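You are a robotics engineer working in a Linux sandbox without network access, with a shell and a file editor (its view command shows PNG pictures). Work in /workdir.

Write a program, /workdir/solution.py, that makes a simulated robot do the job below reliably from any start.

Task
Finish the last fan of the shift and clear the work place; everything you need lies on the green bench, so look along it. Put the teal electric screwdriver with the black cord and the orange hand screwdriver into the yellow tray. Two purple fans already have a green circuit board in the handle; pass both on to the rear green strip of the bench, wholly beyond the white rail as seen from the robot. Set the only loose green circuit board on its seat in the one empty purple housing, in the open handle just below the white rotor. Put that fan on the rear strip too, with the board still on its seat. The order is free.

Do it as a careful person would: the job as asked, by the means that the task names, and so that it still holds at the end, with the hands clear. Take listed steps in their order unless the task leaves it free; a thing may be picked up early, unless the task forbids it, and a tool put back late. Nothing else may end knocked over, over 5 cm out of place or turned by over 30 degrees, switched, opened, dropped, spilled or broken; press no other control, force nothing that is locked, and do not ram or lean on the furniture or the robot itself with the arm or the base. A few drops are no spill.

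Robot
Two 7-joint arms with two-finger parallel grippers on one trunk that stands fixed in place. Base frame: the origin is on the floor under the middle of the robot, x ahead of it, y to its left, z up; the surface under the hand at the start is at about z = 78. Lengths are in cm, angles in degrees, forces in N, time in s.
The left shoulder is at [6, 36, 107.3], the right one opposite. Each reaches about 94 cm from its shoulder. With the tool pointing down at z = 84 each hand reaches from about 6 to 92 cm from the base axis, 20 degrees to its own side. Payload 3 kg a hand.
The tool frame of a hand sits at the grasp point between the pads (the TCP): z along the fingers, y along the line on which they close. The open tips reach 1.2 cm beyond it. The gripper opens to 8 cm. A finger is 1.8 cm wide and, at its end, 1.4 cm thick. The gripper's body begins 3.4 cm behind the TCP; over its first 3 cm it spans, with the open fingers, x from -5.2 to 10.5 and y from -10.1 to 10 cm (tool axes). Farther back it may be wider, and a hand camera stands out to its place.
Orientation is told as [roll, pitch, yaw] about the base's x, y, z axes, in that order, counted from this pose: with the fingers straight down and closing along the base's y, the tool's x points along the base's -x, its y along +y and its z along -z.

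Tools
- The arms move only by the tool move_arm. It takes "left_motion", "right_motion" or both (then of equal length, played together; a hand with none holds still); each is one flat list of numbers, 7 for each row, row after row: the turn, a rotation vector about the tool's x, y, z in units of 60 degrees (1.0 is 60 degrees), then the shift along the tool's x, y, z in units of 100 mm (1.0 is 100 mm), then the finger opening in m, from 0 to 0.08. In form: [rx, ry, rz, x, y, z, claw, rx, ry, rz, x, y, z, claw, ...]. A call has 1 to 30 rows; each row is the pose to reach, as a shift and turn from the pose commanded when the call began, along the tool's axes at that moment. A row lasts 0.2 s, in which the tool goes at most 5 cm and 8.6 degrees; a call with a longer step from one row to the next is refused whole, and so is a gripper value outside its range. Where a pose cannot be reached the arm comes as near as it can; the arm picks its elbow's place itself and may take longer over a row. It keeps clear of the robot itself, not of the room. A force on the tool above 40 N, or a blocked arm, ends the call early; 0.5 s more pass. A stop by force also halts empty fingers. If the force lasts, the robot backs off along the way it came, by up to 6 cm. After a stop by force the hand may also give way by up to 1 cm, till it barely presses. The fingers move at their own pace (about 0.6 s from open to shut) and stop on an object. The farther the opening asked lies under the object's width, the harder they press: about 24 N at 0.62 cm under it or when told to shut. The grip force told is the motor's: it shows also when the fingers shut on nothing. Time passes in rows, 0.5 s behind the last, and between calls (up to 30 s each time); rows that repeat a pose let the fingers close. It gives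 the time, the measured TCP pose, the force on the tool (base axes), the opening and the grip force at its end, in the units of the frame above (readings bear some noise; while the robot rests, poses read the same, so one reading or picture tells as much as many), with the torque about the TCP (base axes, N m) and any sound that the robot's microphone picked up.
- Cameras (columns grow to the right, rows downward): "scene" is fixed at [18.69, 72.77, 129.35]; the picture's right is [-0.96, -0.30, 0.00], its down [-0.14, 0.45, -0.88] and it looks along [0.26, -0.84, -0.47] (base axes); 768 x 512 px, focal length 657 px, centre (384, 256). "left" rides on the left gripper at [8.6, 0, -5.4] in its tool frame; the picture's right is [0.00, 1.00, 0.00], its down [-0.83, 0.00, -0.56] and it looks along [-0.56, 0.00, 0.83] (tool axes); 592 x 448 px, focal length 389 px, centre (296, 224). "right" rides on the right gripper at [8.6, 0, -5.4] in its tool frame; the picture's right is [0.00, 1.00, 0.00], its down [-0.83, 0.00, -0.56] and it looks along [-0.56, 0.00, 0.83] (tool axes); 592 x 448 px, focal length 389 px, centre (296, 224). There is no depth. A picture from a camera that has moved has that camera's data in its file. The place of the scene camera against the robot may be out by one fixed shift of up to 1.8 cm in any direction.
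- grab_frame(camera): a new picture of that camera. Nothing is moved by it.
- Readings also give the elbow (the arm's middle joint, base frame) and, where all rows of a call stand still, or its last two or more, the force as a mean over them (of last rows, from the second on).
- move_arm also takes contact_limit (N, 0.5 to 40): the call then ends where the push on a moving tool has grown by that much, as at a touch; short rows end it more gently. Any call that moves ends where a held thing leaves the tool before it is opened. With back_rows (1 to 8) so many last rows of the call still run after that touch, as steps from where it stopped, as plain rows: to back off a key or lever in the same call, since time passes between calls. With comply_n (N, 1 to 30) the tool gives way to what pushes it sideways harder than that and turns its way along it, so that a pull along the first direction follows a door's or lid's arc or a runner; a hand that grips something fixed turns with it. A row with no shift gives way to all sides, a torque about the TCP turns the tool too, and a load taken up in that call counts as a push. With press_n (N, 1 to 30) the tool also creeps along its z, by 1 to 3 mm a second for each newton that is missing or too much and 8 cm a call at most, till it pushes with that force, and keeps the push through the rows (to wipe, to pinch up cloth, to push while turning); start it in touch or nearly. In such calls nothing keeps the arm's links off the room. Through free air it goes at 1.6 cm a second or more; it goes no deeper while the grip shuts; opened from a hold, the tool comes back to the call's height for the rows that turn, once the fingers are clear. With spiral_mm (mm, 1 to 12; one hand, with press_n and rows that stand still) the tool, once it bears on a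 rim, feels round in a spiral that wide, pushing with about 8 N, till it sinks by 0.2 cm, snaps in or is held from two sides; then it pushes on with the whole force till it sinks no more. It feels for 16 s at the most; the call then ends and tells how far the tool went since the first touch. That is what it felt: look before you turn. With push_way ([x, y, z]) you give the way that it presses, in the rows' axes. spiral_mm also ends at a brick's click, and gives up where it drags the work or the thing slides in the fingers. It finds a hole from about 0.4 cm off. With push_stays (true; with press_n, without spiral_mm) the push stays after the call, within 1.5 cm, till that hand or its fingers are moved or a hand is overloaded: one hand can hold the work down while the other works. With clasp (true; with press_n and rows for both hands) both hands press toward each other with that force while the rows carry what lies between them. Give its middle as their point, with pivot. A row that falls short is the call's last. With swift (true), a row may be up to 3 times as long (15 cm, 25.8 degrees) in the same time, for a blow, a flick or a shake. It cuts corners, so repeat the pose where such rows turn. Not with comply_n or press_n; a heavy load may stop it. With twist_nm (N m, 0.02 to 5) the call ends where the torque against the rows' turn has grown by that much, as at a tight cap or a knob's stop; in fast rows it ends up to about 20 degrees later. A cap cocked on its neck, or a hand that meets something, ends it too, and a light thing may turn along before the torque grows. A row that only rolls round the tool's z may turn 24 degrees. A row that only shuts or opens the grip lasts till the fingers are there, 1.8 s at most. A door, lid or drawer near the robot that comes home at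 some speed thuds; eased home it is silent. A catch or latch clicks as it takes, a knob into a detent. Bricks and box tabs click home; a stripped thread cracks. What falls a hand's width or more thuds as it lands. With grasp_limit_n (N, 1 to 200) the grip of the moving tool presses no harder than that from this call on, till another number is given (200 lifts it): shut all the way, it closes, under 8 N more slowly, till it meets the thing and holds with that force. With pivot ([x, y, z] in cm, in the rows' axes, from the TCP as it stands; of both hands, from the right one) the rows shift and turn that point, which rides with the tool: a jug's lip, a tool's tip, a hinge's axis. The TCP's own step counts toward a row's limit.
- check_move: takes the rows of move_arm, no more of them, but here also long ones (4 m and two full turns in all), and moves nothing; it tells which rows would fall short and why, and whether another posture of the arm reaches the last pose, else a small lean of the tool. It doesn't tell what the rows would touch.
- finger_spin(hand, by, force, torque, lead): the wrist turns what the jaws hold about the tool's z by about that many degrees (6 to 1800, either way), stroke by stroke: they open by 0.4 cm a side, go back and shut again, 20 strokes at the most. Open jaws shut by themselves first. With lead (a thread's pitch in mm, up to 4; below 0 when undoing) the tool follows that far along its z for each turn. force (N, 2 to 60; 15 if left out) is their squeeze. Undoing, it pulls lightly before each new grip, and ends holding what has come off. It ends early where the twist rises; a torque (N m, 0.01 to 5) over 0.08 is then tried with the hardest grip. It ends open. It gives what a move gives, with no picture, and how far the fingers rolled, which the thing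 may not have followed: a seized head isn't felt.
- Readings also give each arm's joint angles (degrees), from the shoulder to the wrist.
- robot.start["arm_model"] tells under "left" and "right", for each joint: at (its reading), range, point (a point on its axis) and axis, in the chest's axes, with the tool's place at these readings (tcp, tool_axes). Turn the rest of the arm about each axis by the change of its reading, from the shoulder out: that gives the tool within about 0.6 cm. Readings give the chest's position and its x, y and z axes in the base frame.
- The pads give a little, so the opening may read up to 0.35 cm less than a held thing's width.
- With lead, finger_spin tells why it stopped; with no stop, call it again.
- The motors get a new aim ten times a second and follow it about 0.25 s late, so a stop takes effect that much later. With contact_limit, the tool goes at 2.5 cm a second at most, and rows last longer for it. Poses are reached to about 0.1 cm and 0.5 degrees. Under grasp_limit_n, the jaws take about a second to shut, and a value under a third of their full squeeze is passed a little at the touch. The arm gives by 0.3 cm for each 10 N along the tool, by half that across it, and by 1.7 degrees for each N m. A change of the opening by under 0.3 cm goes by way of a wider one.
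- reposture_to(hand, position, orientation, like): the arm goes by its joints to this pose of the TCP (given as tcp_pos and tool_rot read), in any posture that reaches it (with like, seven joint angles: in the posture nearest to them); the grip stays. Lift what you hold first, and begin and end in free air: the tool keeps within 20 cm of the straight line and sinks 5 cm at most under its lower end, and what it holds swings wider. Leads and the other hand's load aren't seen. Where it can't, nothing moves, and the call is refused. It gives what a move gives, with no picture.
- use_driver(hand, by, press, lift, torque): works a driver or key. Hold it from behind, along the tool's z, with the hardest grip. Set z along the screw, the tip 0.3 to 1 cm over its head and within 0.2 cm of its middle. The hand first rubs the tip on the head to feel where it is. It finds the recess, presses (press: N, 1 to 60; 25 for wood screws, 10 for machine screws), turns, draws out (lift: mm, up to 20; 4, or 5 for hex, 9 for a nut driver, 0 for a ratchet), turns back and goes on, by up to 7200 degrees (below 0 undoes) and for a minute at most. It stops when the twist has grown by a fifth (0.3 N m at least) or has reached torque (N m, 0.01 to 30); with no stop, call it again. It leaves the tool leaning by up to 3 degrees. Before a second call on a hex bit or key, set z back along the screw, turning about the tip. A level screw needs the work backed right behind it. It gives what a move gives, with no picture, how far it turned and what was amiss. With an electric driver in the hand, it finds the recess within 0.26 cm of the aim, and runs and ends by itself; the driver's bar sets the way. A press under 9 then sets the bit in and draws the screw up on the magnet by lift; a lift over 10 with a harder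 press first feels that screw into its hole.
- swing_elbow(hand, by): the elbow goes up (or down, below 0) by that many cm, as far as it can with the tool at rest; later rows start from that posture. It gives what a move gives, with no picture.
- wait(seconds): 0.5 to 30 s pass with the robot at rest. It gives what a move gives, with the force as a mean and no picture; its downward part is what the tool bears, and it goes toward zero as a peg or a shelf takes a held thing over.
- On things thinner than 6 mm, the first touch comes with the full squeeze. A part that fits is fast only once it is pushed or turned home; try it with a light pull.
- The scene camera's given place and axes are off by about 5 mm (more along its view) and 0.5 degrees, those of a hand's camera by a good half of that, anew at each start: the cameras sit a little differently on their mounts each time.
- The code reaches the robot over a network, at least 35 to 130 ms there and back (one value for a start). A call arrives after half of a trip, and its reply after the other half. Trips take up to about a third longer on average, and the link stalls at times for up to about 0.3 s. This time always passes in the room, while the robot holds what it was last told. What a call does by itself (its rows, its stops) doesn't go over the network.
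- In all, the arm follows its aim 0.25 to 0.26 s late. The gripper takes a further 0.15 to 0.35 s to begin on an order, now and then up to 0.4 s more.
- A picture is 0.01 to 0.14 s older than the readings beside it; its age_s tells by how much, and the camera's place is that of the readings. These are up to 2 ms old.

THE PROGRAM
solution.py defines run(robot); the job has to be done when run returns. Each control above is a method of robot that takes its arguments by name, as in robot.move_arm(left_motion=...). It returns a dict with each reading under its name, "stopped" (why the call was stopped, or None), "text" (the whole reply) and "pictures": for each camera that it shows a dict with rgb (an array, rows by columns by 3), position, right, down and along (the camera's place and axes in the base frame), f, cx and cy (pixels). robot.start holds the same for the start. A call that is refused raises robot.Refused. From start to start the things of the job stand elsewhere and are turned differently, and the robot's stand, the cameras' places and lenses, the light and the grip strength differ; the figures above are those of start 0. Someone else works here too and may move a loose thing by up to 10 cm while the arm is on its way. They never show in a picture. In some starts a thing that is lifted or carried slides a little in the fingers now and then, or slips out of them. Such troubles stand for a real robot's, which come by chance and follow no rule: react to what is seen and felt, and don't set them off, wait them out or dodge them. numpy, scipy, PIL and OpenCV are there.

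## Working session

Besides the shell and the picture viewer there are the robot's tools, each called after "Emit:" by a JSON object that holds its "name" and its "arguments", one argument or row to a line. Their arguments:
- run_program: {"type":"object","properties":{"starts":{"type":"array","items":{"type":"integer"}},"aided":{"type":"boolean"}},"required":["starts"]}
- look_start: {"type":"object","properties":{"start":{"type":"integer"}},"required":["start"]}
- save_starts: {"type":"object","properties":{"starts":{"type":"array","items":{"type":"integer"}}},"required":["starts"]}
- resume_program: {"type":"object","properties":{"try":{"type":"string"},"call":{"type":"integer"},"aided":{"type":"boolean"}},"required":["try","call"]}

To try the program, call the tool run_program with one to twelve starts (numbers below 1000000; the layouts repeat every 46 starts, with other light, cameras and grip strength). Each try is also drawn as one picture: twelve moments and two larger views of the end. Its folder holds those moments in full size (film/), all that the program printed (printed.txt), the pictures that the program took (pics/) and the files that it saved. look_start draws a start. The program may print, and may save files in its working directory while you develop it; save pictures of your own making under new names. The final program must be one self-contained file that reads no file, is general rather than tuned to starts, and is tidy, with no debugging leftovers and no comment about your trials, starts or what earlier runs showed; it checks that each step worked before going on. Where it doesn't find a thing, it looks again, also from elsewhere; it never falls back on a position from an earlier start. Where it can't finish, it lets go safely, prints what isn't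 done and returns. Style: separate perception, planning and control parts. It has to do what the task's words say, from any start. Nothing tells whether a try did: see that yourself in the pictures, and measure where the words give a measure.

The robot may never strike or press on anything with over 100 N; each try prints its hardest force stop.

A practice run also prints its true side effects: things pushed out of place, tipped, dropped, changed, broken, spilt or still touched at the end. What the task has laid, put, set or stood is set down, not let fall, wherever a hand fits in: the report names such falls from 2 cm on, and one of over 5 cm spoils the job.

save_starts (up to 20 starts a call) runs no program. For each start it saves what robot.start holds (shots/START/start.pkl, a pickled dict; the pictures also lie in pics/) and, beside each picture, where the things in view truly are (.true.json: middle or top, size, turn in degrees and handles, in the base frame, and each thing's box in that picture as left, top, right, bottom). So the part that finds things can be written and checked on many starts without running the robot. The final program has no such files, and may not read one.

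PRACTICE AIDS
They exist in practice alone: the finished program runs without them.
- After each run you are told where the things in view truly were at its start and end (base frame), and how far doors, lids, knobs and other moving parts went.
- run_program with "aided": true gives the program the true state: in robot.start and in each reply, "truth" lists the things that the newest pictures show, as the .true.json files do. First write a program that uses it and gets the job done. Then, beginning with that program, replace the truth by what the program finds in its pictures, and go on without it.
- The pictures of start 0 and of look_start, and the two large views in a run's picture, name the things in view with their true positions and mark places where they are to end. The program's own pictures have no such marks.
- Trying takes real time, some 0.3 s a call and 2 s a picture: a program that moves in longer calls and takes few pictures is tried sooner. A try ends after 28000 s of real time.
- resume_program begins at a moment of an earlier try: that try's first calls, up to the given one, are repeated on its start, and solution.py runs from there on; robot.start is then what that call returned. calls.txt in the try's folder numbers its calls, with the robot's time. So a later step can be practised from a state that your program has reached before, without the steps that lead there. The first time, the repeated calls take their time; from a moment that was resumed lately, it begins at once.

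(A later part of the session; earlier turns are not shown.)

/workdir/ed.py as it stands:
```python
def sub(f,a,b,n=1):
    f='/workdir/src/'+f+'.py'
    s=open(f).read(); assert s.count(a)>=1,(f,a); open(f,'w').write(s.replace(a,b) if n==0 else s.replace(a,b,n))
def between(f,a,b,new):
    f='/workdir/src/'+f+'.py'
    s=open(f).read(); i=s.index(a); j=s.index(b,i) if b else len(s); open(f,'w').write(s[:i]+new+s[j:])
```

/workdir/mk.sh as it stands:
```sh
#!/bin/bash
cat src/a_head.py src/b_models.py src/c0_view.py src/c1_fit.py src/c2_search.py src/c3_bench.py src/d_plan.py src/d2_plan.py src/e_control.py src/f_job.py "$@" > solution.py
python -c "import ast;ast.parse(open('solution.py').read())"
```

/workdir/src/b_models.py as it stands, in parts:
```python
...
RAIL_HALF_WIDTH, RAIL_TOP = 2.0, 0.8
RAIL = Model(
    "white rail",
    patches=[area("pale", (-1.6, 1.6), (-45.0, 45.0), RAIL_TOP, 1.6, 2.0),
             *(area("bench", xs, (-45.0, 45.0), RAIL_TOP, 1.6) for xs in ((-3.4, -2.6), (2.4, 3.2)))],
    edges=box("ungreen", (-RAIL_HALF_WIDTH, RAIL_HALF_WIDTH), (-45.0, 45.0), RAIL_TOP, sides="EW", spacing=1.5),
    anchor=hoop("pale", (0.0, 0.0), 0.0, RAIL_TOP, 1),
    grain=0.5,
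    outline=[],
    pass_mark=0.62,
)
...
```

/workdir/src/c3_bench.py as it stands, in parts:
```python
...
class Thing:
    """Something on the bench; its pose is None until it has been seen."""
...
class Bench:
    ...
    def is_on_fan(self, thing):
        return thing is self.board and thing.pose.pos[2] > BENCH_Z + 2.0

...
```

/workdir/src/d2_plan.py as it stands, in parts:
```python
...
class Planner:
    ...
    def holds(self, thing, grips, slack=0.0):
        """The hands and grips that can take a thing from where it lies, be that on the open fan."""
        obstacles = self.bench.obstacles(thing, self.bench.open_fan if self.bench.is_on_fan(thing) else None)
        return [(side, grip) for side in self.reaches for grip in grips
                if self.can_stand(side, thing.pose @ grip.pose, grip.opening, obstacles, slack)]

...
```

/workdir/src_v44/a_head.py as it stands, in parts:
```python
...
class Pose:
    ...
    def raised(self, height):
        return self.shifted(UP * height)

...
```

Emit:
{"name": "run_program", "arguments": {
  "starts": [67,76,140,145,149,153,156,160,165,169]
}}

```text
start 67: the program ran to its end; ended at 676 s after 303 calls; force stops 0; side effects: none; picture: runs/051_start67/film.png
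truly, at the start (base frame, cm): electric screwdriver middle [34.7, -16.0, 79.9], turned 7.0 degrees; yellow tray middle [56.2, -33.4, 80.0], turned -161.0 degrees; hand screwdriver middle [47.4, 33.0, 79.5], turned -32.0 degrees; right finished fan housing middle [68.0, 28.7, 81.3], turned -93.0 degrees; rear bench strip top [89.0, 11.0, 78.0], turned -90.0 degrees; left finished fan housing middle [68.0, 38.0, 81.3], turned -96.0 degrees; circuit board middle [57.1, 19.0, 78.4], turned 159.0 degrees; current fan board seat top [43.4, 14.2, 80.8], turned 161.0 degrees; current fan housing middle [43.5, 13.5, 80.5], turned 161.0 degrees; wide display plug middle [44.3, 18.1, 80.8], turned -114.0 degrees; narrow motor plug middle [46.0, 17.5, 80.8], turned -85.0 degrees; screw tray middle [48.2, -4.9, 79.5], turned -100.0 degrees; narrow motor plug middle [63.4, 38.6, 81.6], turned 4.0 degrees; wide display plug middle [63.3, 28.7, 81.6], turned 57.0 degrees; display lead middle [43.1, 15.3, 81.6]; motor lead middle [45.3, 14.4, 81.6]
truly, at the end (base frame, cm): electric screwdriver middle [55.8, -35.6, 80.6], turned 44.0 degrees; yellow tray middle [56.2, -33.4, 80.0], turned -161.0 degrees; hand screwdriver middle [60.4, -29.3, 79.8], turned -55.0 degrees; right finished fan housing middle [86.3, 28.1, 80.5], turned -91.0 degrees; rear bench strip top [89.0, 11.0, 78.0], turned -90.0 degrees; left finished fan housing middle [86.2, 41.8, 80.5], turned -91.0 degrees; circuit board middle [81.2, 10.8, 81.2], turned 180.0 degrees; current fan board seat top [81.2, 10.8, 80.8], turned 180.0 degrees; current fan housing middle [81.5, 10.2, 80.5], turned 180.0 degrees; screwdriver plug middle [62.6, -61.0, 86.5], turned -90.0 degrees; screwdriver cord middle [51.0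, -57.0, 79.3]; motor tester middle [45.5, 80.5, 81.0], turned -90.0 degrees; start lever middle [52.2, -35.3, 80.4], turned to -0.0 degrees (shut 0.0, open 8.0); direction switch middle [59.5, -35.2, 80.8], slid to 0.0 (shut 0.0, open 1.4); torque ring middle [49.3, -28.4, 79.8], turned to 45.0 degrees (shut 0.0, open 180.0)
truly, parts that move: current fan rotor turns from 0 (shut) to 360 (open) degrees: 0 at the start, 0 to 1.8 on the way, 1.5 at the end; screwdriver bit turns from 0 (shut) to 360 (open) degrees: -0 at the start, -0 to -0 on the way, 0 at the end; right finished fan rotor turns from 0 (shut) to 360 (open) degrees: -0 at the start, -0 to 0.2 on the way, 0.2 at the end; direction switch slides from 0 (shut) to 14 (open) mm: 0 at the start, 0 to 0 on the way, 0 at the end; start lever turns from 0 (shut) to 8 (open) degrees: -0 at the start, -0 to -0 on the way, -0 at the end; torque ring turns from 0 (shut) to 180 (open) degrees: 45 at the start, 45 to 45 on the way, 45 at the end; left finished fan rotor turns from 0 (shut) to 360 (open) degrees: 0.2 at the start, 0.2 to 0.2 on the way, 0.2 at the end
All done.

start 76: the program ran to its end; ended at 738 s after 354 calls; force stops 0; side effects: none; picture: runs/051_start76/film.png
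truly, at the start (base frame, cm): electric screwdriver middle [34.7, -21.0, 79.9], turned 7.0 degrees; yellow tray middle [59.2, -37.5, 80.0], turned -173.0 degrees; hand screwdriver middle [45.3, 29.8, 79.5], turned -162.0 degrees; right finished fan housing middle [68.0, 23.7, 81.3], turned -93.0 degrees; rear bench strip top [89.0, 6.0, 78.0], turned -90.0 degrees; left finished fan housing middle [68.0, 33.0, 81.3], turned -96.0 degrees; circuit board middle [58.1, 11.0, 78.4], turned -88.0 degrees; current fan board seat top [46.0, 12.6, 80.8], turned -91.0 degrees; current fan housing middle [46.7, 12.9, 80.5], turned -91.0 degrees; screw tray middle [48.2, -9.9, 79.5], turned -100.0 degrees; narrow motor plug middle [63.4, 33.6, 81.6], turned 4.0 degrees; wide display plug middle [63.3, 23.7, 81.6], turned 57.0 degrees; display lead middle [67.0, 31.2, 82.6]; motor lead middle [67.2, 25.5, 82.6]; motor lead middle [66.5, 33.7, 82.4]; display lead middle [66.3, 23.0, 82.4]
truly, at the end (base frame, cm): electric screwdriver middle [58.3, -39.8, 80.6], turned 32.0 degrees; yellow tray middle [59.2, -37.5, 80.0], turned -173.0 degrees; hand screwdriver middle [64.2, -34.2, 79.7], turned -69.0 degrees; right finished fan housing middle [86.4, 24.0, 80.5], turned -90.0 degrees; left finished fan housing middle [86.5, 36.1, 80.5], turned -90.0 degrees; circuit board middle [85.7, -12.7, 81.2], turned -60.0 degrees; current fan housing middle [86.1, -12.2, 80.5], turned -60.0 degrees; voltage knob middle [45.8, 69.7, 84.9], turned to 0.0 degrees (shut 0.0, open 240.0); tester switch middle [39.7, 69.7, 83.9], turned to -0.0 degrees (shut 0.0, open 24.0); screwdriver plug middle [62.6, -66.0, 86.5], turned -90.0 degrees; screwdriver cord middle [50.6, -62.4, 79.2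]; motor tester middle [45.5, 75.5, 81.0], turned -90.0 degrees; start lever middle [54.8, -38.7, 80.4], turned to -0.0 degrees (shut 0.0, open 8.0); torque ring middle [53.5, -31.3, 79.8], turned to 45.1 degrees (shut 0.0, open 180.0); tester cord middle [59.3, 80.3, 79.0]; screwdriver bit middle [51.9, -28.7, 79.5], turned to 0.0 degrees (shut 0.0, open 360.0)
truly, parts that move: voltage knob turns from 0 (shut) to 240 (open) degrees: 0 at the start, 0 to 0 on the way, 0 at the end; tester switch turns from 0 (shut) to 24 (open) degrees: -0 at the start, -0 to -0 on the way, -0 at the end; current fan rotor turns from 0 (shut) to 360 (open) degrees: 0 at the start, 0 to 2.2 on the way, 2.2 at the end; right finished fan rotor turns from 0 (shut) to 360 (open) degrees: -0 at the start, -0 to -0 on the way, -0 at the end; direction switch slides from 0 (shut) to 14 (open) mm: 0 at the start, 0 to 0 on the way, 0 at the end; torque ring turns from 0 (shut) to 180 (open) degrees: 45 at the start, 45 to 45.1 on the way, 45.1 at the end; screwdriver bit turns from 0 (shut) to 360 (open) degrees: -0 at the start, -0 to -0 on the way, 0 at the end; start lever turns from 0 (shut) to 8 (open) degrees: -0 at the start, -0 to -0 on the way, -0 at the end
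hand screwdriver into the tray: the held thing left the fingers
hand screwdriver into the tray: the hand bears on something
hand screwdriver into the tray: the hand bears on something
All done.

start 140: the program ran to its end; ended at 639 s after 289 calls; force stops 0; side effects: none; picture: runs/051_start140/film.png
truly, at the start (base frame, cm): electric screwdriver middle [34.7, -26.0, 79.9], turned 7.0 degrees; yellow tray middle [54.6, -41.8, 80.0], turned -10.0 degrees; hand screwdriver middle [55.1, 30.9, 79.5], turned 89.0 degrees; right finished fan housing middle [68.0, 18.7, 81.3], turned -93.0 degrees; rear bench strip top [89.0, 1.0, 78.0], turned -90.0 degrees; left finished fan housing middle [68.0, 28.0, 81.3], turned -96.0 degrees; circuit board middle [60.7, -1.1, 78.4], turned -145.0 degrees; current fan board seat top [47.3, 3.2, 80.8], turned 132.0 degrees; current fan housing middle [47.0, 2.5, 80.5], turned 132.0 degrees; display lead middle [67.0, 26.2, 82.6]; motor lead middle [67.2, 20.5, 82.6]; narrow motor plug middle [63.4, 28.6, 81.6], turned 4.0 degrees; wide display plug middle [63.3, 18.7, 81.6], turned 57.0 degrees; motor lead middle [66.5, 28.7, 82.4]; wide display plug middle [65.3, 25.6, 81.5], turned -96.0 degrees; display lead middle [66.3, 18.0, 82.4]
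truly, at the end (base frame, cm): electric screwdriver middle [53.0, -43.5, 80.6], turned 17.0 degrees; yellow tray middle [54.6, -41.9, 80.0], turned -9.0 degrees; hand screwdriver middle [60.2, -40.1, 79.8], turned -83.0 degrees; right finished fan housing middle [86.6, 18.0, 80.5], turned -90.0 degrees; rear bench strip top [89.0, 1.0, 78.0], turned -90.0 degrees; left finished fan housing middle [86.6, 29.9, 80.5], turned -91.0 degrees; circuit board middle [81.4, 48.8, 81.2], turned 179.0 degrees; current fan board seat top [81.4, 48.8, 80.8], turned 179.0 degrees; current fan housing middle [81.7, 48.2, 80.5], turned 179.0 degrees; screwdriver cord middle [45.0, -66.3, 79.2]; screwdriver plug middle [62.6, -71.0, 86.5], turned -90.0 degrees; start lever middle [50.0, -41.6, 80.4], turned to -0.0 degrees (shut 0.0, open 8.0); torque ring middle [50.7, -34.1, 79.8], turned to 44.9 degrees (shut 0.0, open 180.0); screwdriver bit middle [49.8, -31.2, 79.5], turned to -0.0 degrees (shut 0.0, open 360.0)
truly, parts that move: voltage knob turns from 0 (shut) to 240 (open) degrees: 0 at the start, 0 to 0 on the way, 0 at the end; tester switch turns from 0 (shut) to 24 (open) degrees: -0 at the start, -0 to -0 on the way, -0 at the end; current fan rotor turns from 0 (shut) to 360 (open) degrees: 0 at the start, 0 to 0.3 on the way, 0.2 at the end; start lever turns from 0 (shut) to 8 (open) degrees: -0 at the start, -0 to -0 on the way, -0 at the end; direction switch slides from 0 (shut) to 14 (open) mm: 0 at the start, 0 to 0 on the way, 0 at the end; screwdriver bit turns from 0 (shut) to 360 (open) degrees: -0 at the start, -0 to -0 on the way, -0 at the end; torque ring turns from 0 (shut) to 180 (open) degrees: 45 at the start, 44.9 to 45 on the way, 44.9 at the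 end; right finished fan rotor turns from 0 (shut) to 360 (open) degrees: -0 at the start, -0.1 to -0 on the way, -0.1 at the end
All done.

start 145: the program ran to its end; ended at 772 s after 360 calls; force stops 0; side effects: none; picture: runs/051_start145/film.png
truly, at the start (base frame, cm): electric screwdriver middle [34.7, -21.0, 79.9], turned 7.0 degrees; yellow tray middle [55.8, -34.7, 80.0], turned -91.0 degrees; hand screwdriver middle [51.9, 35.0, 79.5], turned 96.0 degrees; right finished fan housing middle [68.0, 23.7, 81.3], turned -93.0 degrees; rear bench strip top [89.0, 6.0, 78.0], turned -90.0 degrees; left finished fan housing middle [68.0, 33.0, 81.3], turned -96.0 degrees; circuit board middle [61.9, -12.7, 78.4], turned 79.0 degrees; current fan board seat top [47.0, 11.4, 80.8], turned -124.0 degrees; current fan housing middle [47.8, 11.3, 80.5], turned -124.0 degrees; narrow motor plug middle [63.4, 33.6, 81.6], turned 4.0 degrees; motor lead middle [66.5, 33.7, 82.4]; display lead middle [67.0, 31.2, 82.6]; wide display plug middle [65.3, 30.6, 81.5], turned -96.0 degrees; fitted circuit board middle [67.3, 32.7, 82.1], turned -96.0 degrees; narrow motor plug middle [65.6, 26.5, 81.5], turned -93.0 degrees; wide display plug middle [63.3, 23.7, 81.6], turned 57.0 degrees
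truly, at the end (base frame, cm): electric screwdriver middle [57.6, -33.7, 80.2], turned 62.0 degrees; yellow tray middle [55.8, -34.7, 80.0], turned -91.0 degrees; hand screwdriver middle [53.4, -39.6, 79.8], turned -15.0 degrees; right finished fan housing middle [86.4, 24.0, 80.5], turned -90.0 degrees; rear bench strip top [89.0, 6.0, 78.0], turned -90.0 degrees; left finished fan housing middle [86.7, 35.9, 80.5], turned -90.0 degrees; current fan housing middle [81.8, 8.0, 80.5], turned 179.0 degrees; voltage knob middle [45.8, 69.7, 84.9], turned to 0.0 degrees (shut 0.0, open 240.0); screwdriver plug middle [62.6, -66.0, 86.5], turned -90.0 degrees; screwdriver cord middle [54.9, -58.7, 79.4]; motor tester middle [45.5, 75.5, 81.0], turned -90.0 degrees; start lever middle [54.1, -34.6, 80.2], turned to -0.0 degrees (shut 0.0, open 8.0); tester cord middle [59.3, 80.3, 79.0]; torque ring middle [49.1, -28.8, 80.0], turned to 45.0 degrees (shut 0.0, open 180.0); screwdriver bit middle [46.5, -27.4, 80.0], turned to 0.0 degrees (shut 0.0, open 360.0); tester plug middle [62.6, 89.0, 86.5], turned -90.0 degrees
truly, parts that move: voltage knob turns from 0 (shut) to 240 (open) degrees: 0 at the start, 0 to 0 on the way, 0 at the end; tester switch turns from 0 (shut) to 24 (open) degrees: -0 at the start, -0 to -0 on the way, -0 at the end; current fan rotor turns from 0 (shut) to 360 (open) degrees: -0 at the start, -1.4 to 5.9 on the way, 5.7 at the end; right finished fan rotor turns from 0 (shut) to 360 (open) degrees: -0 at the start, -0.2 to -0 on the way, -0.2 at the end; start lever turns from 0 (shut) to 8 (open) degrees: -0 at the start, -0 to -0 on the way, -0 at the end; direction switch slides from 0 (shut) to 14 (open) mm: 0 at the start, 0 to 0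 on the way, 0 at the end; torque ring turns from 0 (shut) to 180 (open) degrees: 45 at the start, 45 to 45 on the way, 45 at the end; screwdriver bit turns from 0 (shut) to 360 (open) degrees: -0 at the start, -0 to -0 on the way, 0 at the end
board onto its seat: the views of the board do not agree
All done.

start 149: the program ran to its end; ended at 571 s after 287 calls; force stops 0; side effects: none; picture: runs/051_start149/film.png
truly, at the start (base frame, cm): electric screwdriver middle [24.8, -10.9, 79.9], turned 7.0 degrees; yellow tray middle [44.8, -22.9, 80.0], turned 179.0 degrees; hand screwdriver middle [35.1, 34.9, 79.5], turned 28.0 degrees; right finished fan housing middle [58.0, 33.7, 81.3], turned -93.0 degrees; rear bench strip top [79.0, 16.0, 78.0], turned -90.0 degrees; left finished fan housing middle [58.0, 43.0, 81.3], turned -96.0 degrees; circuit board middle [41.8, 22.4, 78.4], turned -97.0 degrees; current fan board seat top [32.1, 14.7, 80.8], turned -89.0 degrees; current fan housing middle [32.8, 15.0, 80.5], turned -89.0 degrees; screw tray middle [38.2, 0.1, 79.5], turned -100.0 degrees; current fan rotor middle [37.6, 15.1, 82.0], turned to 0.0 degrees (shut 0.0, open 360.0); direction switch middle [28.0, -12.8, 79.9], slid to 0.0 (shut 0.0, open 1.4); torque ring middle [24.0, -1.2, 79.9], turned to 45.0 degrees (shut 0.0, open 180.0); wide display plug middle [53.3, 33.7, 81.6], turned 57.0 degrees; screwdriver bit middle [23.6, 1.8, 79.9], turned to -0.0 degrees (shut 0.0, open 360.0); display lead middle [56.3, 33.0, 82.4]
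truly, at the end (base frame, cm): electric screwdriver middle [43.6, -25.1, 80.6], turned 24.0 degrees; yellow tray middle [44.8, -22.9, 80.0], turned 179.0 degrees; hand screwdriver middle [50.2, -20.2, 79.8], turned -75.0 degrees; right finished fan housing middle [76.3, 34.1, 80.5], turned -90.0 degrees; rear bench strip top [79.0, 16.0, 78.0], turned -90.0 degrees; left finished fan housing middle [76.2, 46.2, 80.5], turned -90.0 degrees; circuit board middle [73.1, 4.5, 81.2], turned -149.0 degrees; current fan board seat top [73.0, 4.5, 80.8], turned -149.0 degrees; current fan housing middle [73.6, 4.1, 80.5], turned -149.0 degrees; screwdriver plug middle [52.6, -56.0, 86.5], turned -90.0 degrees; screwdriver cord middle [38.9, -52.8, 79.1]; voltage knob middle [35.8, 79.7, 84.9], turned to 0.0 degrees (shut 0.0, open 240.0); motor tester middle [35.5, 85.5, 81.0], turned -90.0 degrees; direction switch middle [47.2, -25.9, 80.8], slid to 0.0 (shut 0.0, open 1.4)
truly, parts that move: current fan rotor turns from 0 (shut) to 360 (open) degrees: 0 at the start, 0 to 4.1 on the way, 2.6 at the end; direction switch slides from 0 (shut) to 14 (open) mm: 0 at the start, 0 to 0 on the way, 0 at the end; torque ring turns from 0 (shut) to 180 (open) degrees: 45 at the start, 45 to 45 on the way, 45 at the end; screwdriver bit turns from 0 (shut) to 360 (open) degrees: -0 at the start, -0 to -0 on the way, -0 at the end; right finished fan rotor turns from 0 (shut) to 360 (open) degrees: -0 at the start, -0 to -0 on the way, -0 at the end; left finished fan rotor turns from 0 (shut) to 360 (open) degrees: -0 at the start, -0 to -0 on the way, -0 at the end; voltage knob turns from 0 (shut) to 240 (open) degrees: 0 at the start, 0 to 0 on the way, 0 at the end; start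 lever turns from 0 (shut) to 8 (open) degrees: -0 at the start, -0 to -0 on the way, -0 at the end
All done.

start 153: the program ran to its end; ended at 671 s after 319 calls; force stops 0; side effects: none; picture: runs/051_start153/film.png
truly, at the start (base frame, cm): electric screwdriver middle [24.7, -20.9, 79.9], turned 7.0 degrees; yellow tray middle [45.8, -34.7, 80.0], turned -91.0 degrees; hand screwdriver middle [43.8, 21.6, 79.5], turned -102.0 degrees; right finished fan housing middle [58.0, 23.7, 81.3], turned -93.0 degrees; rear bench strip top [79.0, 6.0, 78.0], turned -90.0 degrees; left finished fan housing middle [58.0, 33.0, 81.3], turned -96.0 degrees; circuit board middle [50.5, -12.8, 78.4], turned -1.0 degrees; current fan board seat top [38.7, 4.2, 80.8], turned -99.0 degrees; current fan housing middle [39.4, 4.4, 80.5], turned -99.0 degrees; left finished fan rotor middle [62.8, 32.5, 82.8], turned to -0.0 degrees (shut 0.0, open 360.0); right finished fan rotor middle [62.8, 23.5, 82.8], turned to -0.0 degrees (shut 0.0, open 360.0); display lead middle [57.0, 31.2, 82.6]; motor lead middle [57.2, 25.5, 82.6]; motor lead middle [56.5, 33.7, 82.4]; fitted circuit board middle [57.3, 32.8, 82.1], turned -96.0 degrees; display lead middle [56.3, 23.0, 82.4]
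truly, at the end (base frame, cm): electric screwdriver middle [47.4, -33.8, 80.2], turned 64.0 degrees; yellow tray middle [45.8, -34.7, 80.0], turned -91.0 degrees; hand screwdriver middle [43.1, -39.6, 79.8], turned -16.0 degrees; right finished fan housing middle [76.1, 24.1, 80.5], turned -90.0 degrees; left finished fan housing middle [76.0, 36.0, 80.5], turned -90.0 degrees; circuit board middle [75.3, 3.2, 81.2], turned -60.0 degrees; current fan board seat top [75.3, 3.1, 80.8], turned -60.0 degrees; current fan housing middle [75.7, 3.7, 80.5], turned -60.0 degrees; screwdriver plug middle [52.6, -66.0, 86.5], turned -90.0 degrees; voltage knob middle [35.8, 69.7, 84.9], turned to 0.0 degrees (shut 0.0, open 240.0); tester switch middle [29.7, 69.7, 83.9], turned to -0.0 degrees (shut 0.0, open 24.0); screwdriver cord middle [44.8, -58.6, 79.4]; motor tester middle [35.5, 75.5, 81.0], turned -90.0 degrees; start lever middle [43.9, -34.8, 80.1], turned to -0.0 degrees (shut 0.0, open 8.0); tester cord middle [49.3, 80.3, 79.0]; direction switch middle [50.8, -32.2, 80.2], slid to 0.0 (shut 0.0, open 1.4)
truly, parts that move: left finished fan rotor turns from 0 (shut) to 360 (open) degrees: -0 at the start, -0 to 0.2 on the way, 0.2 at the end; right finished fan rotor turns from 0 (shut) to 360 (open) degrees: -0 at the start, -0 to -0 on the way, -0 at the end; voltage knob turns from 0 (shut) to 240 (open) degrees: 0 at the start, 0 to 0 on the way, 0 at the end; current fan rotor turns from 0 (shut) to 360 (open) degrees: 0 at the start, -0.6 to 0.4 on the way, -0.3 at the end; tester switch turns from 0 (shut) to 24 (open) degrees: -0 at the start, -0 to -0 on the way, -0 at the end; direction switch slides from 0 (shut) to 14 (open) mm: 0 at the start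, 0 to 0 on the way, 0 at the end; torque ring turns from 0 (shut) to 180 (open) degrees: 45 at the start, 45 to 45 on the way, 45 at the end; screwdriver bit turns from 0 (shut) to 360 (open) degrees: -0 at the start, -0 to -0 on the way, 0 at the end
All done.

start 156: the program ran to its end; ended at 709 s after 348 calls; force stops 0; side effects: none; picture: runs/051_start156/film.png
truly, at the start (base frame, cm): electric screwdriver middle [34.8, -20.9, 79.9], turned 7.0 degrees; yellow tray middle [55.8, -34.6, 80.0], turned -91.0 degrees; hand screwdriver middle [40.3, 25.4, 79.5], turned -172.0 degrees; right finished fan housing middle [68.0, 23.7, 81.3], turned -93.0 degrees; rear bench strip top [89.0, 6.0, 78.0], turned -90.0 degrees; left finished fan housing middle [68.0, 33.0, 81.3], turned -96.0 degrees; circuit board middle [57.0, 1.3, 78.4], turned 96.0 degrees; current fan board seat top [37.7, 9.5, 80.8], turned -142.0 degrees; current fan housing middle [38.4, 9.2, 80.5], turned -142.0 degrees; wide display plug middle [63.3, 23.7, 81.6], turned 57.0 degrees; display lead middle [66.3, 23.0, 82.4]; motor lead middle [67.2, 25.5, 82.6]; narrow motor plug middle [65.6, 26.5, 81.5], turned -93.0 degrees; fitted circuit board middle [67.3, 23.5, 82.1], turned -93.0 degrees; display lead middle [67.0, 31.3, 82.6]; wide display plug middle [65.3, 30.7, 81.5], turned -96.0 degrees
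truly, at the end (base frame, cm): electric screwdriver middle [57.6, -33.8, 80.2], turned 63.0 degrees; yellow tray middle [55.8, -34.6, 80.0], turned -91.0 degrees; hand screwdriver middle [52.4, -39.8, 79.8], turned -15.0 degrees; right finished fan housing middle [86.4, 24.0, 80.5], turned -90.0 degrees; rear bench strip top [89.0, 6.0, 78.0], turned -90.0 degrees; left finished fan housing middle [86.5, 35.9, 80.5], turned -90.0 degrees; circuit board middle [81.4, 8.7, 81.2], turned -179.0 degrees; current fan board seat top [81.4, 8.7, 80.8], turned -179.0 degrees; current fan housing middle [81.7, 8.1, 80.5], turned -179.0 degrees; screwdriver plug middle [62.6, -66.0, 86.5], turned -90.0 degrees; screwdriver cord middle [54.8, -58.7, 79.4]; start lever middle [54.0, -34.7, 80.2], turned to -0.0 degrees (shut 0.0, open 8.0); torque ring middle [49.1, -29.0, 80.0], turned to 44.9 degrees (shut 0.0, open 180.0); screwdriver bit middle [46.4, -27.7, 80.0], turned to 0.0 degrees (shut 0.0, open 360.0)
truly, parts that move: voltage knob turns from 0 (shut) to 240 (open) degrees: 0 at the start, 0 to 0 on the way, 0 at the end; tester switch turns from 0 (shut) to 24 (open) degrees: -0 at the start, -0 to -0 on the way, -0 at the end; current fan rotor turns from 0 (shut) to 360 (open) degrees: 0 at the start, 0 to 6.7 on the way, 6.3 at the end; direction switch slides from 0 (shut) to 14 (open) mm: 0 at the start, 0 to 0 on the way, 0 at the end; start lever turns from 0 (shut) to 8 (open) degrees: -0 at the start, -0 to -0 on the way, -0 at the end; torque ring turns from 0 (shut) to 180 (open) degrees: 45 at the start, 44.9 to 45 on the way, 44.9 at the end; screwdriver bit turns from 0 (shut) to 360 (open) degrees: -0 at the start, -0 to -0 on the way, 0 at the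 end; right finished fan rotor turns from 0 (shut) to 360 (open) degrees: -0 at the start, -0 to -0 on the way, -0 at the end
All done.

start 160: the program ran to its end; ended at 698 s after 326 calls; force stops 0; side effects: none; picture: runs/051_start160/film.png
truly, at the start (base frame, cm): electric screwdriver middle [29.7, -26.0, 79.9], turned 7.0 degrees; yellow tray middle [50.8, -39.7, 80.0], turned -91.0 degrees; hand screwdriver middle [30.2, 18.4, 79.5], turned 101.0 degrees; right finished fan housing middle [63.0, 18.7, 81.3], turned -93.0 degrees; rear bench strip top [84.0, 1.0, 78.0], turned -90.0 degrees; left finished fan housing middle [63.0, 28.0, 81.3], turned -96.0 degrees; circuit board middle [55.7, -0.4, 78.4], turned 94.0 degrees; current fan board seat top [44.9, 11.5, 80.8], turned -180.0 degrees; current fan housing middle [45.2, 10.8, 80.5], turned -180.0 degrees; wide display plug middle [58.3, 18.7, 81.6], turned 57.0 degrees; display lead middle [61.3, 18.0, 82.4]; motor lead middle [62.2, 20.5, 82.6]; fitted circuit board middle [62.3, 18.5, 82.1], turned -93.0 degrees; narrow motor plug middle [60.6, 21.5, 81.5], turned -93.0 degrees; display lead middle [62.0, 26.2, 82.6]; wide display plug middle [60.3, 25.6, 81.5], turned -96.0 degrees
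truly, at the end (base frame, cm): electric screwdriver middle [52.1, -38.3, 80.1], turned 66.0 degrees; yellow tray middle [50.8, -40.4, 80.0], turned -89.0 degrees; hand screwdriver middle [48.0, -45.1, 79.7], turned -13.0 degrees; right finished fan housing middle [81.5, 18.1, 80.5], turned -91.0 degrees; rear bench strip top [84.0, 1.0, 78.0], turned -90.0 degrees; left finished fan housing middle [81.4, 32.2, 80.5], turned -89.0 degrees; circuit board middle [81.5, -28.8, 81.2], turned 121.0 degrees; current fan board seat top [81.5, -28.8, 80.8], turned 121.0 degrees; current fan housing middle [81.1, -29.4, 80.5], turned 121.0 degrees; screwdriver plug middle [57.6, -71.0, 86.5], turned -90.0 degrees; screwdriver cord middle [43.0, -55.0, 79.7]; start lever middle [48.6, -39.4, 80.1], turned to -0.0 degrees (shut 0.0, open 8.0); torque ring middle [43.3, -34.0, 80.1], turned to 45.0 degrees (shut 0.0, open 180.0); screwdriver bit middle [40.6, -32.8, 80.1], turned to 0.0 degrees (shut 0.0, open 360.0)
truly, parts that move: voltage knob turns from 0 (shut) to 240 (open) degrees: 0 at the start, 0 to 0 on the way, 0 at the end; tester switch turns from 0 (shut) to 24 (open) degrees: -0 at the start, -0 to -0 on the way, -0 at the end; current fan rotor turns from 0 (shut) to 360 (open) degrees: 0 at the start, -0.2 to 2.8 on the way, 2 at the end; left finished fan rotor turns from 0 (shut) to 360 (open) degrees: -0 at the start, -0.1 to -0 on the way, -0.1 at the end; right finished fan rotor turns from 0 (shut) to 360 (open) degrees: -0 at the start, -0 to 0.1 on the way, 0.1 at the end; start lever turns from 0 (shut) to 8 (open) degrees: -0 at the start, -0 to -0 on the way, -0 at the end; direction switch slides from 0 (shut) to 14 (open) mm: 0 at the start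, 0 to 0 on the way, 0 at the end; screwdriver bit turns from 0 (shut) to 360 (open) degrees: -0 at the start, -0 to -0 on the way, 0 at the end
All done.

start 165: the program ran to its end; ended at 945 s after 519 calls; force stops 0; side effects: none; picture: runs/051_start165/film.png
truly, at the start (base frame, cm): electric screwdriver middle [34.7, -21.0, 79.9], turned 7.0 degrees; yellow tray middle [55.8, -34.7, 80.0], turned -91.0 degrees; hand screwdriver middle [53.0, 27.8, 79.5], turned -89.0 degrees; right finished fan housing middle [68.0, 23.7, 81.3], turned -93.0 degrees; rear bench strip top [89.0, 6.0, 78.0], turned -90.0 degrees; left finished fan housing middle [68.0, 33.0, 81.3], turned -96.0 degrees; circuit board middle [54.4, 5.6, 78.4], turned -78.0 degrees; current fan board seat top [43.3, 7.9, 80.8], turned 10.0 degrees; current fan housing middle [42.9, 8.5, 80.5], turned 10.0 degrees; narrow motor plug middle [63.4, 33.6, 81.6], turned 4.0 degrees; wide display plug middle [63.3, 23.7, 81.6], turned 57.0 degrees; wide display plug middle [65.3, 30.6, 81.5], turned -96.0 degrees; motor lead middle [66.5, 33.7, 82.4]; screw middle [43.7, -9.6, 80.1], turned -70.0 degrees; display lead middle [67.0, 31.2, 82.6]; screw middle [43.8, -9.1, 80.1], turned -12.0 degrees
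truly, at the end (base frame, cm): electric screwdriver middle [57.5, -33.6, 80.6], turned 66.0 degrees; yellow tray middle [55.8, -34.7, 80.0], turned -91.0 degrees; hand screwdriver middle [52.8, -39.6, 79.8], turned -16.0 degrees; right finished fan housing middle [86.3, 24.1, 80.5], turned -89.0 degrees; rear bench strip top [89.0, 6.0, 78.0], turned -90.0 degrees; left finished fan housing middle [86.5, 36.0, 80.5], turned -90.0 degrees; circuit board middle [82.1, -8.5, 81.2], turned 1.0 degrees; current fan board seat top [82.1, -8.6, 80.8], turned 0.0 degrees; current fan housing middle [81.8, -7.9, 80.5], turned 0.0 degrees; voltage knob middle [45.8, 69.7, 84.9], turned to 0.0 degrees (shut 0.0, open 240.0); tester switch middle [39.7, 69.7, 83.9], turned to -0.0 degrees (shut 0.0, open 24.0); screwdriver plug middle [62.6, -66.0, 86.5], turned -90.0 degrees; screwdriver cord middle [55.1, -58.4, 79.4]; motor tester middle [45.5, 75.5, 81.0], turned -90.0 degrees; start lever middle [54.0, -34.7, 80.4], turned to -0.0 degrees (shut 0.0, open 8.0); tester cord middle [59.3, 80.3, 79.0]
truly, parts that move: voltage knob turns from 0 (shut) to 240 (open) degrees: 0 at the start, 0 to 0 on the way, 0 at the end; tester switch turns from 0 (shut) to 24 (open) degrees: -0 at the start, -0 to -0 on the way, -0 at the end; current fan rotor turns from 0 (shut) to 360 (open) degrees: 0 at the start, -0.5 to 1.6 on the way, 1.4 at the end; screwdriver bit turns from 0 (shut) to 360 (open) degrees: -0 at the start, -0 to -0 on the way, -0 at the end; torque ring turns from 0 (shut) to 180 (open) degrees: 45 at the start, 44.9 to 45 on the way, 44.9 at the end; right finished fan rotor turns from 0 (shut) to 360 (open) degrees: -0 at the start, -0.1 to -0 on the way, -0.1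 at the end; direction switch slides from 0 (shut) to 14 (open) mm: 0 at the start, 0 to 0 on the way, 0 at the end; start lever turns from 0 (shut) to 8 (open) degrees: -0 at the start, -0 to -0 on the way, -0 at the end
hand screwdriver into the tray: the hand screwdriver is no longer where it was
All done.

start 169: the program ran to its end; ended at 759 s after 390 calls; force stops 0; side effects: none; picture: runs/051_start169/film.png
truly, at the start (base frame, cm): electric screwdriver middle [29.7, -16.0, 79.9], turned 7.0 degrees; yellow tray middle [50.8, -29.7, 80.0], turned -91.0 degrees; hand screwdriver middle [31.1, 30.9, 79.5], turned 132.0 degrees; right finished fan housing middle [63.0, 28.7, 81.3], turned -93.0 degrees; rear bench strip top [84.0, 11.0, 78.0], turned -90.0 degrees; left finished fan housing middle [63.0, 38.0, 81.3], turned -96.0 degrees; circuit board middle [55.8, 19.1, 78.4], turned -50.0 degrees; current fan board seat top [35.2, 11.3, 80.8], turned 75.0 degrees; current fan housing middle [34.5, 11.2, 80.5], turned 75.0 degrees; narrow motor plug middle [58.4, 38.6, 81.6], turned 4.0 degrees; motor lead middle [61.5, 38.7, 82.4]; display lead middle [62.0, 36.2, 82.6]; wide display plug middle [60.3, 35.6, 81.5], turned -96.0 degrees; fitted circuit board middle [62.3, 37.7, 82.1], turned -96.0 degrees; wide display plug middle [58.3, 28.7, 81.6], turned 57.0 degrees; narrow motor plug middle [60.6, 31.5, 81.5], turned -93.0 degrees
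truly, at the end (base frame, cm): electric screwdriver middle [52.3, -28.7, 80.1], turned 64.0 degrees; yellow tray middle [50.8, -29.7, 80.0], turned -91.0 degrees; hand screwdriver middle [47.6, -34.6, 79.8], turned -16.0 degrees; right finished fan housing middle [81.2, 28.0, 80.5], turned -90.0 degrees; rear bench strip top [84.0, 11.0, 78.0], turned -90.0 degrees; left finished fan housing middle [81.2, 42.2, 80.5], turned -90.0 degrees; circuit board middle [79.7, 13.5, 81.2], turned 31.0 degrees; current fan board seat top [79.7, 13.5, 80.8], turned 31.0 degrees; current fan housing middle [79.2, 13.9, 80.5], turned 31.0 degrees; screwdriver plug middle [57.6, -61.0, 86.5], turned -90.0 degrees; screwdriver cord middle [49.9, -53.5, 79.4]; motor tester middle [40.5, 80.5, 81.0], turned -90.0 degrees; start lever middle [48.8, -29.7, 80.1], turned to -0.0 degrees (shut 0.0, open 8.0)
truly, parts that move: current fan rotor turns from 0 (shut) to 360 (open) degrees: 0 at the start, -0.1 to 1.8 on the way, 1.4 at the end; screwdriver bit turns from 0 (shut) to 360 (open) degrees: -0 at the start, -0 to -0 on the way, -0 at the end; torque ring turns from 0 (shut) to 180 (open) degrees: 45 at the start, 44.9 to 45 on the way, 44.9 at the end; right finished fan rotor turns from 0 (shut) to 360 (open) degrees: -0 at the start, -0 to -0 on the way, -0 at the end; left finished fan rotor turns from 0 (shut) to 360 (open) degrees: -0 at the start, -0.2 to -0 on the way, -0.2 at the end; direction switch slides from 0 (shut) to 14 (open) mm: 0 at the start, 0 to 0 on the way, 0 at the end; start lever turns from 0 (shut) to 8 (open) degrees: -0 at the start, -0 to -0 on the way, -0 at the end
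All done.
```

```bash
cd /workdir; grep -n "seated\|TROUBLE\|fit_tilted" runs/051_start145/log.txt | cut -c1-220; echo; grep -n -A22 "pursue  hand screw" runs/051_start76/log.txt | head -60 | cut -c1-220; echo; grep -n "seated\|TROUBLE\|seat_board\|STOP" runs/051_start165/log.txt | cut -c1-180
```

```text
37: 273    fit_tilted_board [v26 v27 v28] (61.91 -12.83 78.44|79.1 12.0 0.0) => fit0.58(61.88 -12.78 78.20|81.0 3.0 12.1)
38: 273    TROUBLE Trouble the views of the board do not agree (62.31 -13.22 84.86|-50.9 -0.9 -0.4) [51, 52, -14, 75, 14, 55, -17]
52: 393    fit_tilted_board [v36 v37 v38] (61.56 -7.67 78.44|54.5 12.0 0.0) => fit0.91(61.56 -7.66 78.41|55.0 8.7 3.5)
69: 566    seated True (0.04 0.04 0.19|-0.4 1.5 -0.5)
70: 566    seated True (0.04 0.04 0.19|-0.4 1.5 -0.5)
71: 566    seated True (0.04 0.04 0.19|-0.4 1.5 -0.5)
75: 586    fit_tilted_board [v51 v52 v53] (57.22 9.35 81.31|136.2 1.2 0.9) => fit0.85(57.20 9.36 81.19|136.4 0.7 0.6)
76: 586    seated True (-0.05 -0.03 0.04|0.3 0.7 0.6)
119: 843    fit_tilted_board [v72 v73 v74] (81.70 8.69 81.24|180.1 1.2 0.8) => fit0.89(81.71 8.69 81.18|180.2 -0.0 0.2)
120: 843    seated True (-0.04 -0.04 0.04|0.5 -0.0 0.2)

73: 551 > pursue  hand screwdriver into the tray 
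74- 559    confirm v50 yellow tray fit0.68(59.09 -37.41 78.00|6.5 0.0 0.0) moved 0.7
75- 564    confirm v51 hand screwdriver fit0.76(45.33 29.80 78.00|-161.9 0.0 0.0) moved 0.2
76- 564 > bring  hand screwdriver(45.33 29.80 78.00|-161.9 0.0 0.0) right g(-4.30 0.00 1.90|0.0 12.0 0.0) -> (63.95 -34.14 78.30|-68.1 -0.0 0.0)
77- 568    still v52 0.49 (0.17 -0.03 0.00|0.1 -0.0 0.0)
78- 578    carry n 68 z 82.1..84.7 mid [68.0, 3.0, 82.0] w 3.19
79- 592    STOP right (66.70 6.02 82.16|78.0 12.3 -0.4) F 2 stopped in row 11 (right hand): the force on the tool changed by as much as was asked; the commanded pose now 
80- 592  ! bring Slipped the held thing left the fingers
81- 592    TROUBLE Slipped the held thing left the fingers (66.70 6.02 82.16|78.0 12.3 -0.4) [39, 58, -4, 63, -5, 68, -39]
82- 592    release at (66.70 6.02 82.16|78.0 12.3 -0.4) w 0.0 F 2.4
83- 598    confirm v53 yellow tray fit0.70(59.16 -37.53 78.00|6.4 0.0 0.0) moved 0.1
84- 602    confirm v54 hand screwdriver fit0.91(67.44 10.74 78.00|80.2 0.0 0.0) moved 0.6
85- 603 > bring  hand screwdriver(67.44 10.74 78.00|80.2 0.0 0.0) right g(-4.30 0.00 1.90|0.0 -0.0 0.0) -> (64.03 -34.27 78.30|-68.2 -0.0 0.0)
86- 607    still v55 0.49 (0.23 -0.01 0.00|0.1 -0.0 0.0)
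87- 613    STOP right (66.80 6.57 79.99|79.6 0.0 -0.2) F 9 
88- 613  ! bring Touched the hand bears on something
89- 613    TROUBLE Touched the hand bears on something (66.80 6.57 79.99|79.6 0.0 -0.2) [40, 55, -7, 75, 7, 50, -48]
90- 613    release at (66.80 6.57 79.99|79.6 0.0 -0.2) w 5.2 F 8.5
91- 618    confirm v56 yellow tray fit0.71(59.18 -37.50 78.00|6.4 0.0 0.0) moved 0.0
92- 621    confirm v57 hand screwdriver fit0.90(67.43 10.71 78.00|80.2 0.0 0.0) moved 0.0
93- 622 > bring  hand screwdriver(67.43 10.71 78.00|80.2 0.0 0.0) right g(-4.30 0.00 1.90|0.0 -0.0 0.0) -> (64.04 -34.24 78.30|-68.2 -0.0 0.0)
94- 626    still v58 0.45 (0.25 -0.03 0.00|-0.2 -0.0 0.0)
95- 630  ! bring Touched the hand bears on something
--
128: 800 > pursue  hand screwdriver into the tray 
129- 803    confirm v75 yellow tray fit0.68(59.10 -37.45 78.00|6.4 0.0 0.0) moved 0.0
130- 806    confirm v76 hand screwdriver fit0.77(64.21 -34.15 78.00|-67.9 0.0 0.0) moved 0.1
131- 806 > pursue  electric screwdriver into the tray 
132- 809    confirm v77 yellow tray fit0.68(59.10 -37.42 78.00|6.5 0.0 0.0) moved 0.0
133- 815    confirm v78 electric screwdriver fit0.49(58.47 -39.86 78.00|120.6 0.0 0.0) moved 0.9
134- 819 end

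30: 236 > seat_board  right False
42: 356    STOP right (41.92 6.96 82.84|-171.2 1.8 2.9) F 8 
44: 357    seated False (0.16 0.00 0.47|2.3 -6.3 -2.5)
46: 367    seated False (0.23 0.02 0.41|0.9 -7.3 -0.1)
56: 465    seated False (-0.36 0.03 0.03|-1.1 2.5 -0.5)
58: 475    seated False (-0.29 0.01 0.16|-0.8 2.0 -0.3)
64: 558    seated False (0.06 0.13 0.53|0.7 -1.3 -1.0)
69: 584    seated False (0.26 -0.05 0.40|8.0 -6.7 -5.8)
71: 584 > seat_board  right True
96: 903    seated True (-0.05 0.01 0.05|1.0 0.6 0.1)
116:1024    TROUBLE Trouble the hand screwdriver is no longer where it was (50.02 29.16 84.95|89.1 0.1 -0.2) [39, 67, 34, 53, -34, 68, -21]
123:1059    STOP left (42.57 34.22 79.90|91.1 -0.1 0.0) F 0 stopped in row 1 (left hand): the force on the tool changed by as much as was asked; the commanded pose now li
140:1215    STOP right (58.06 -33.76 80.75|156.4 11.7 -0.3) F 1 stopped in row 2 (right hand): the force on the tool changed by as much as was asked; the commanded pose now l
152:1255    seated True (-0.05 0.02 0.04|0.6 1.0 0.5)
```

View /workdir/runs/051_start145/film.png

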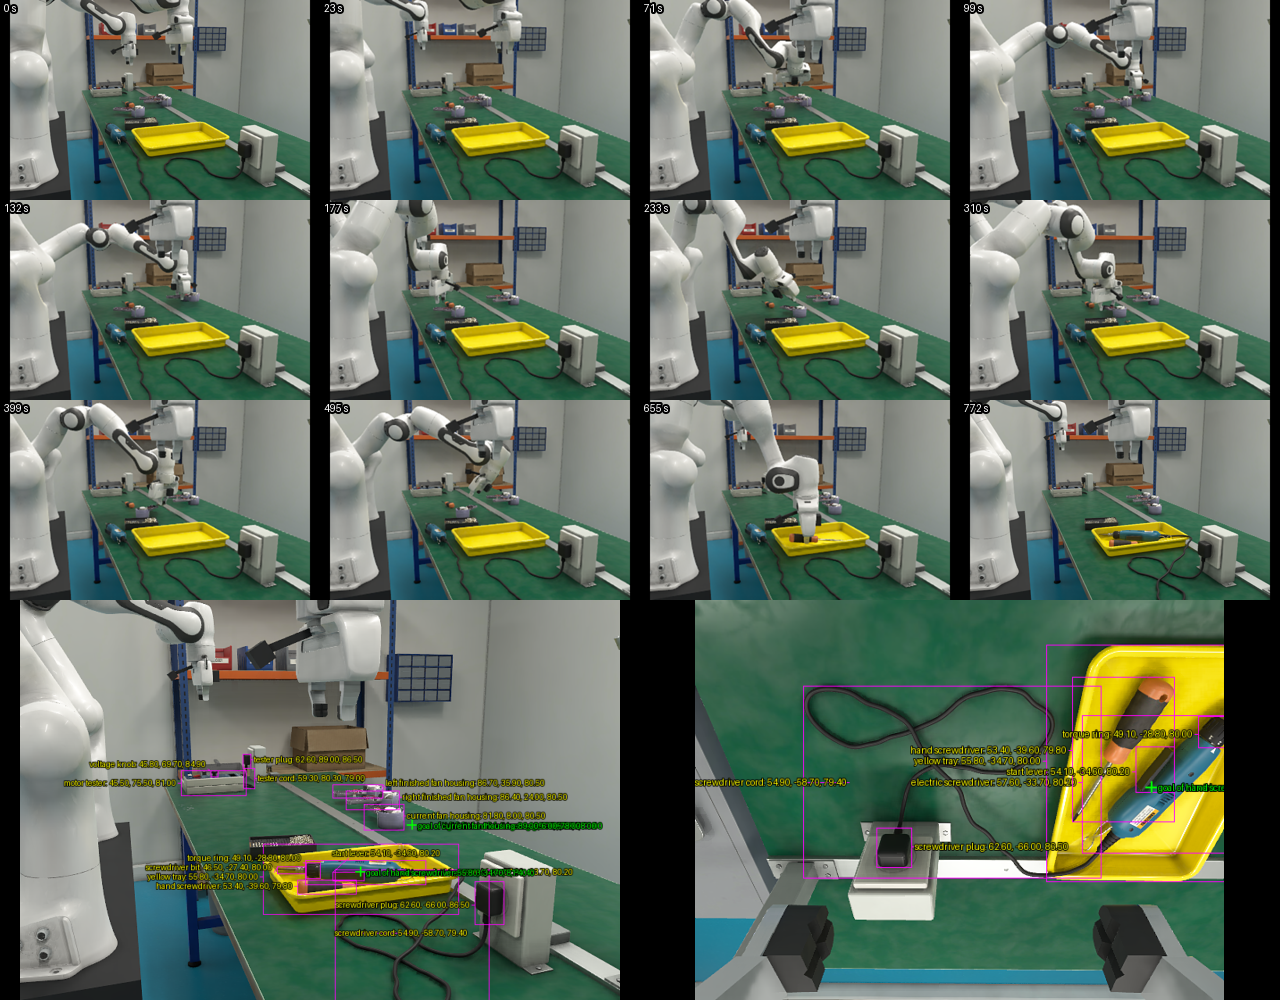

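```bash
cd /workdir && cp -r src src_v51 && python - <<'E'
from ed import *
sub('b_models','''    outline=[],
    pass_mark=0.62,''','''    outline=[(0.0, y, RAIL_HALF_WIDTH, RAIL_TOP) for y in np.arange(-60.0, 60.1, 1.5)],
    pass_mark=0.62,''')
sub('d2_plan','''        """The hands and grips that can take a thing from where it lies, be that on the open fan."""
        obstacles = self.bench.obstacles(thing, self.bench.open_fan if self.bench.is_on_fan(thing) else None)
''','''        """The hands and grips that can take a thing from where it lies, be that on the open fan; they may only just clear the rail."""
        obstacles = np.vstack([self.bench.obstacles(thing, self.bench.open_fan if self.bench.is_on_fan(thing) else None),
                               Thing(RAIL, self.bench.rail.raised(-0.25)).discs])
''')
E
./mk.sh dev_log.py; cat dw.py; ls runs/051_start76/b*.pkl; sed -n 95,112p runs/051_start76/log.txt | cut -c1-200; sed -n 30,52p runs/051_start145/log.txt | cut -c1-200
```

```text
from dv import *
S=build(*ALL)
globals().update({k:v for k,v in S.__dict__.items() if not k.startswith('__')})
def lv(f):
    d=ld(f); return S.View(d,S.pose(*d['tool']),d['width'],d['mount'].copy())
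def lb(f):
    d=ld(f); B=Bench()
    for t,v in zip((*B.large,B.board) if int(f.split('runs/')[1][:3])>41 else (B.tray,*B.fans,*B.drivers,B.screw_box,B.board),d['poses']): t.pose=None if v is None else pose(*v)
    B.rail=pose(*d['rail']); B.top=d['top']; B.free_space=d['free']; B.open_fan=B.fans[d['open']]
    return B,Planner({k:Kinematics(d['start'],k) for k in ('right','left')},B)
runs/051_start76/b11.pkl
runs/051_start76/b14.pkl
runs/051_start76/b18.pkl
runs/051_start76/b47.pkl
runs/051_start76/b51.pkl
runs/051_start76/b54.pkl
runs/051_start76/b57.pkl
runs/051_start76/b60.pkl
runs/051_start76/b65.pkl
 630  ! bring Touched the hand bears on something
 630    TROUBLE Touched the hand bears on something (66.76 6.47 80.02|80.4 -0.3 -0.1) [43, 55, -11, 75, 12, 50, -51]
 630    release at (66.76 6.47 80.02|80.4 -0.3 -0.1) w 5.18 F 5.1
 635    confirm v59 yellow tray fit0.68(59.15 -37.49 78.00|6.3 0.0 0.0) moved 0.0
 638    confirm v60 hand screwdriver fit0.91(67.43 10.74 78.00|80.3 0.0 0.0) moved 0.0
 639 > bring  hand screwdriver(67.43 10.74 78.00|80.3 0.0 0.0) right g(-4.30 0.00 1.90|0.0 -0.0 0.0) -> (64.02 -34.23 78.30|-68.3 -0.0 0.0)
 644    still v61 0.51 (0.23 -0.02 0.00|-0.2 -0.0 0.0)
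 654    carry n 39 z 82.1..84.7 mid [65.0, -12.0, 85.0] w 3.22
 675    STOP right (62.64 -30.18 80.10|-67.9 0.2 0.2) F 1 stopped in row 2 (right hand): the force on the tool changed by as much as was asked; the commanded pose now l
 675    release at (62.64 -30.18 80.10|-67.9 0.2 0.2) w 3.22 F 1.1
 682    confirm v62 yellow tray fit0.81(59.19 -37.59 78.00|6.3 0.0 0.0) moved 0.1
 684    confirm v63 hand screwdriver fit0.75(64.28 -34.15 78.00|-68.0 0.0 0.0) moved 0.4
 684 > pursue  electric screwdriver into the tray 
 687    confirm v64 yellow tray fit0.68(59.16 -37.52 78.00|-173.7 0.0 0.0) moved 0.1
 691    confirm v65 electric screwdriver fit0.76(34.75 -20.98 78.00|96.7 0.0 0.0) moved 0.6
 691 > bring  electric screwdriver(34.75 -20.98 78.00|96.7 0.0 0.0) right g(-0.55 0.00 1.90|0.0 12.0 0.0) -> (58.29 -39.73 78.30|122.3 -0.0 0.0)
 696    still v66 0.47 (0.01 0.04 0.00|0.6 -0.0 0.0)
 708    carry n 17 z 82.1..84.5 mid [47.0, -31.0, 84.0] w 4.98
 218    carry n 9 z 83.2..83.2 mid [51.0, 13.0, 83.0] w 4.18
 230    release at (57.83 12.37 81.33|117.1 -0.2 -0.2) w 4.18 F 0.9
 238    confirm v20 fan fit0.97(59.93 8.24 78.00|-153.2 0.0 0.0) moved 0.1
 238    board_on_fan v20 fan(59.93 8.24 78.00|-153.2 0.0 0.0) => None
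 246    confirm v21 circuit board fit0.99(61.94 -12.81 78.44|78.8 12.0 0.0) moved 0.1
 262    mount_from_fan [v22 v23 v24 ..4] (59.93 8.24 78.00|-153.2 0.0 0.0) => fit0.97(59.89 8.26 78.00|-152.9 0.0 0.0)
 266    confirm v26 circuit board fit0.99(61.91 -12.83 78.44|79.1 12.0 0.0) moved 0.0
 273    fit_tilted_board [v26 v27 v28] (61.91 -12.83 78.44|79.1 12.0 0.0) => fit0.58(61.88 -12.78 78.20|81.0 3.0 12.1)
 273    TROUBLE Trouble the views of the board do not agree (62.31 -13.22 84.86|-50.9 -0.9 -0.4) [51, 52, -14, 75, 14, 55, -17]
 273    release at (62.31 -13.22 84.86|-50.9 -0.9 -0.4) w 7.99 F 1.3
 278    confirm v29 fan fit0.98(59.89 8.27 78.00|-152.9 0.0 0.0) moved 0.0
 279    board_on_fan v29 fan(59.89 8.27 78.00|-152.9 0.0 0.0) => None
 285    confirm v30 circuit board None moved -1.0
 291    confirm v32 circuit board fit1.00(61.55 -7.67 78.44|54.5 12.0 0.0) moved 0.1
 313 > bring  fan(59.89 8.27 78.00|-152.9 0.0 0.0) right g(0.00 -4.60 3.00|-90.0 -0.0 0.0) -> (56.89 8.27 78.00|132.1 -0.0 0.0)
 333    still v33 0.96 (-0.01 0.02 0.00|-0.2 -0.0 0.0)
 346    carry n 20 z 83.2..83.2 mid [59.0, 12.0, 83.0] w 4.19
 359    release at (60.23 11.50 81.23|42.5 -0.1 0.2) w 4.19 F 0.9
 367    confirm v34 fan fit0.97(56.80 8.39 78.00|132.1 0.0 0.0) moved 0.1
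 370    board_on_fan v34 fan(56.80 8.39 78.00|132.1 0.0 0.0) => None
 377    confirm v35 circuit board fit0.99(61.58 -7.63 78.44|54.2 12.0 0.0) moved 0.0
 386    confirm v36 circuit board fit0.97(61.56 -7.67 78.44|54.5 12.0 0.0) moved 0.0
 393    fit_tilted_board [v36 v37 v38] (61.56 -7.67 78.44|54.5 12.0 0.0) => fit0.91(61.56 -7.66 78.41|55.0 8.7 3.5)
```

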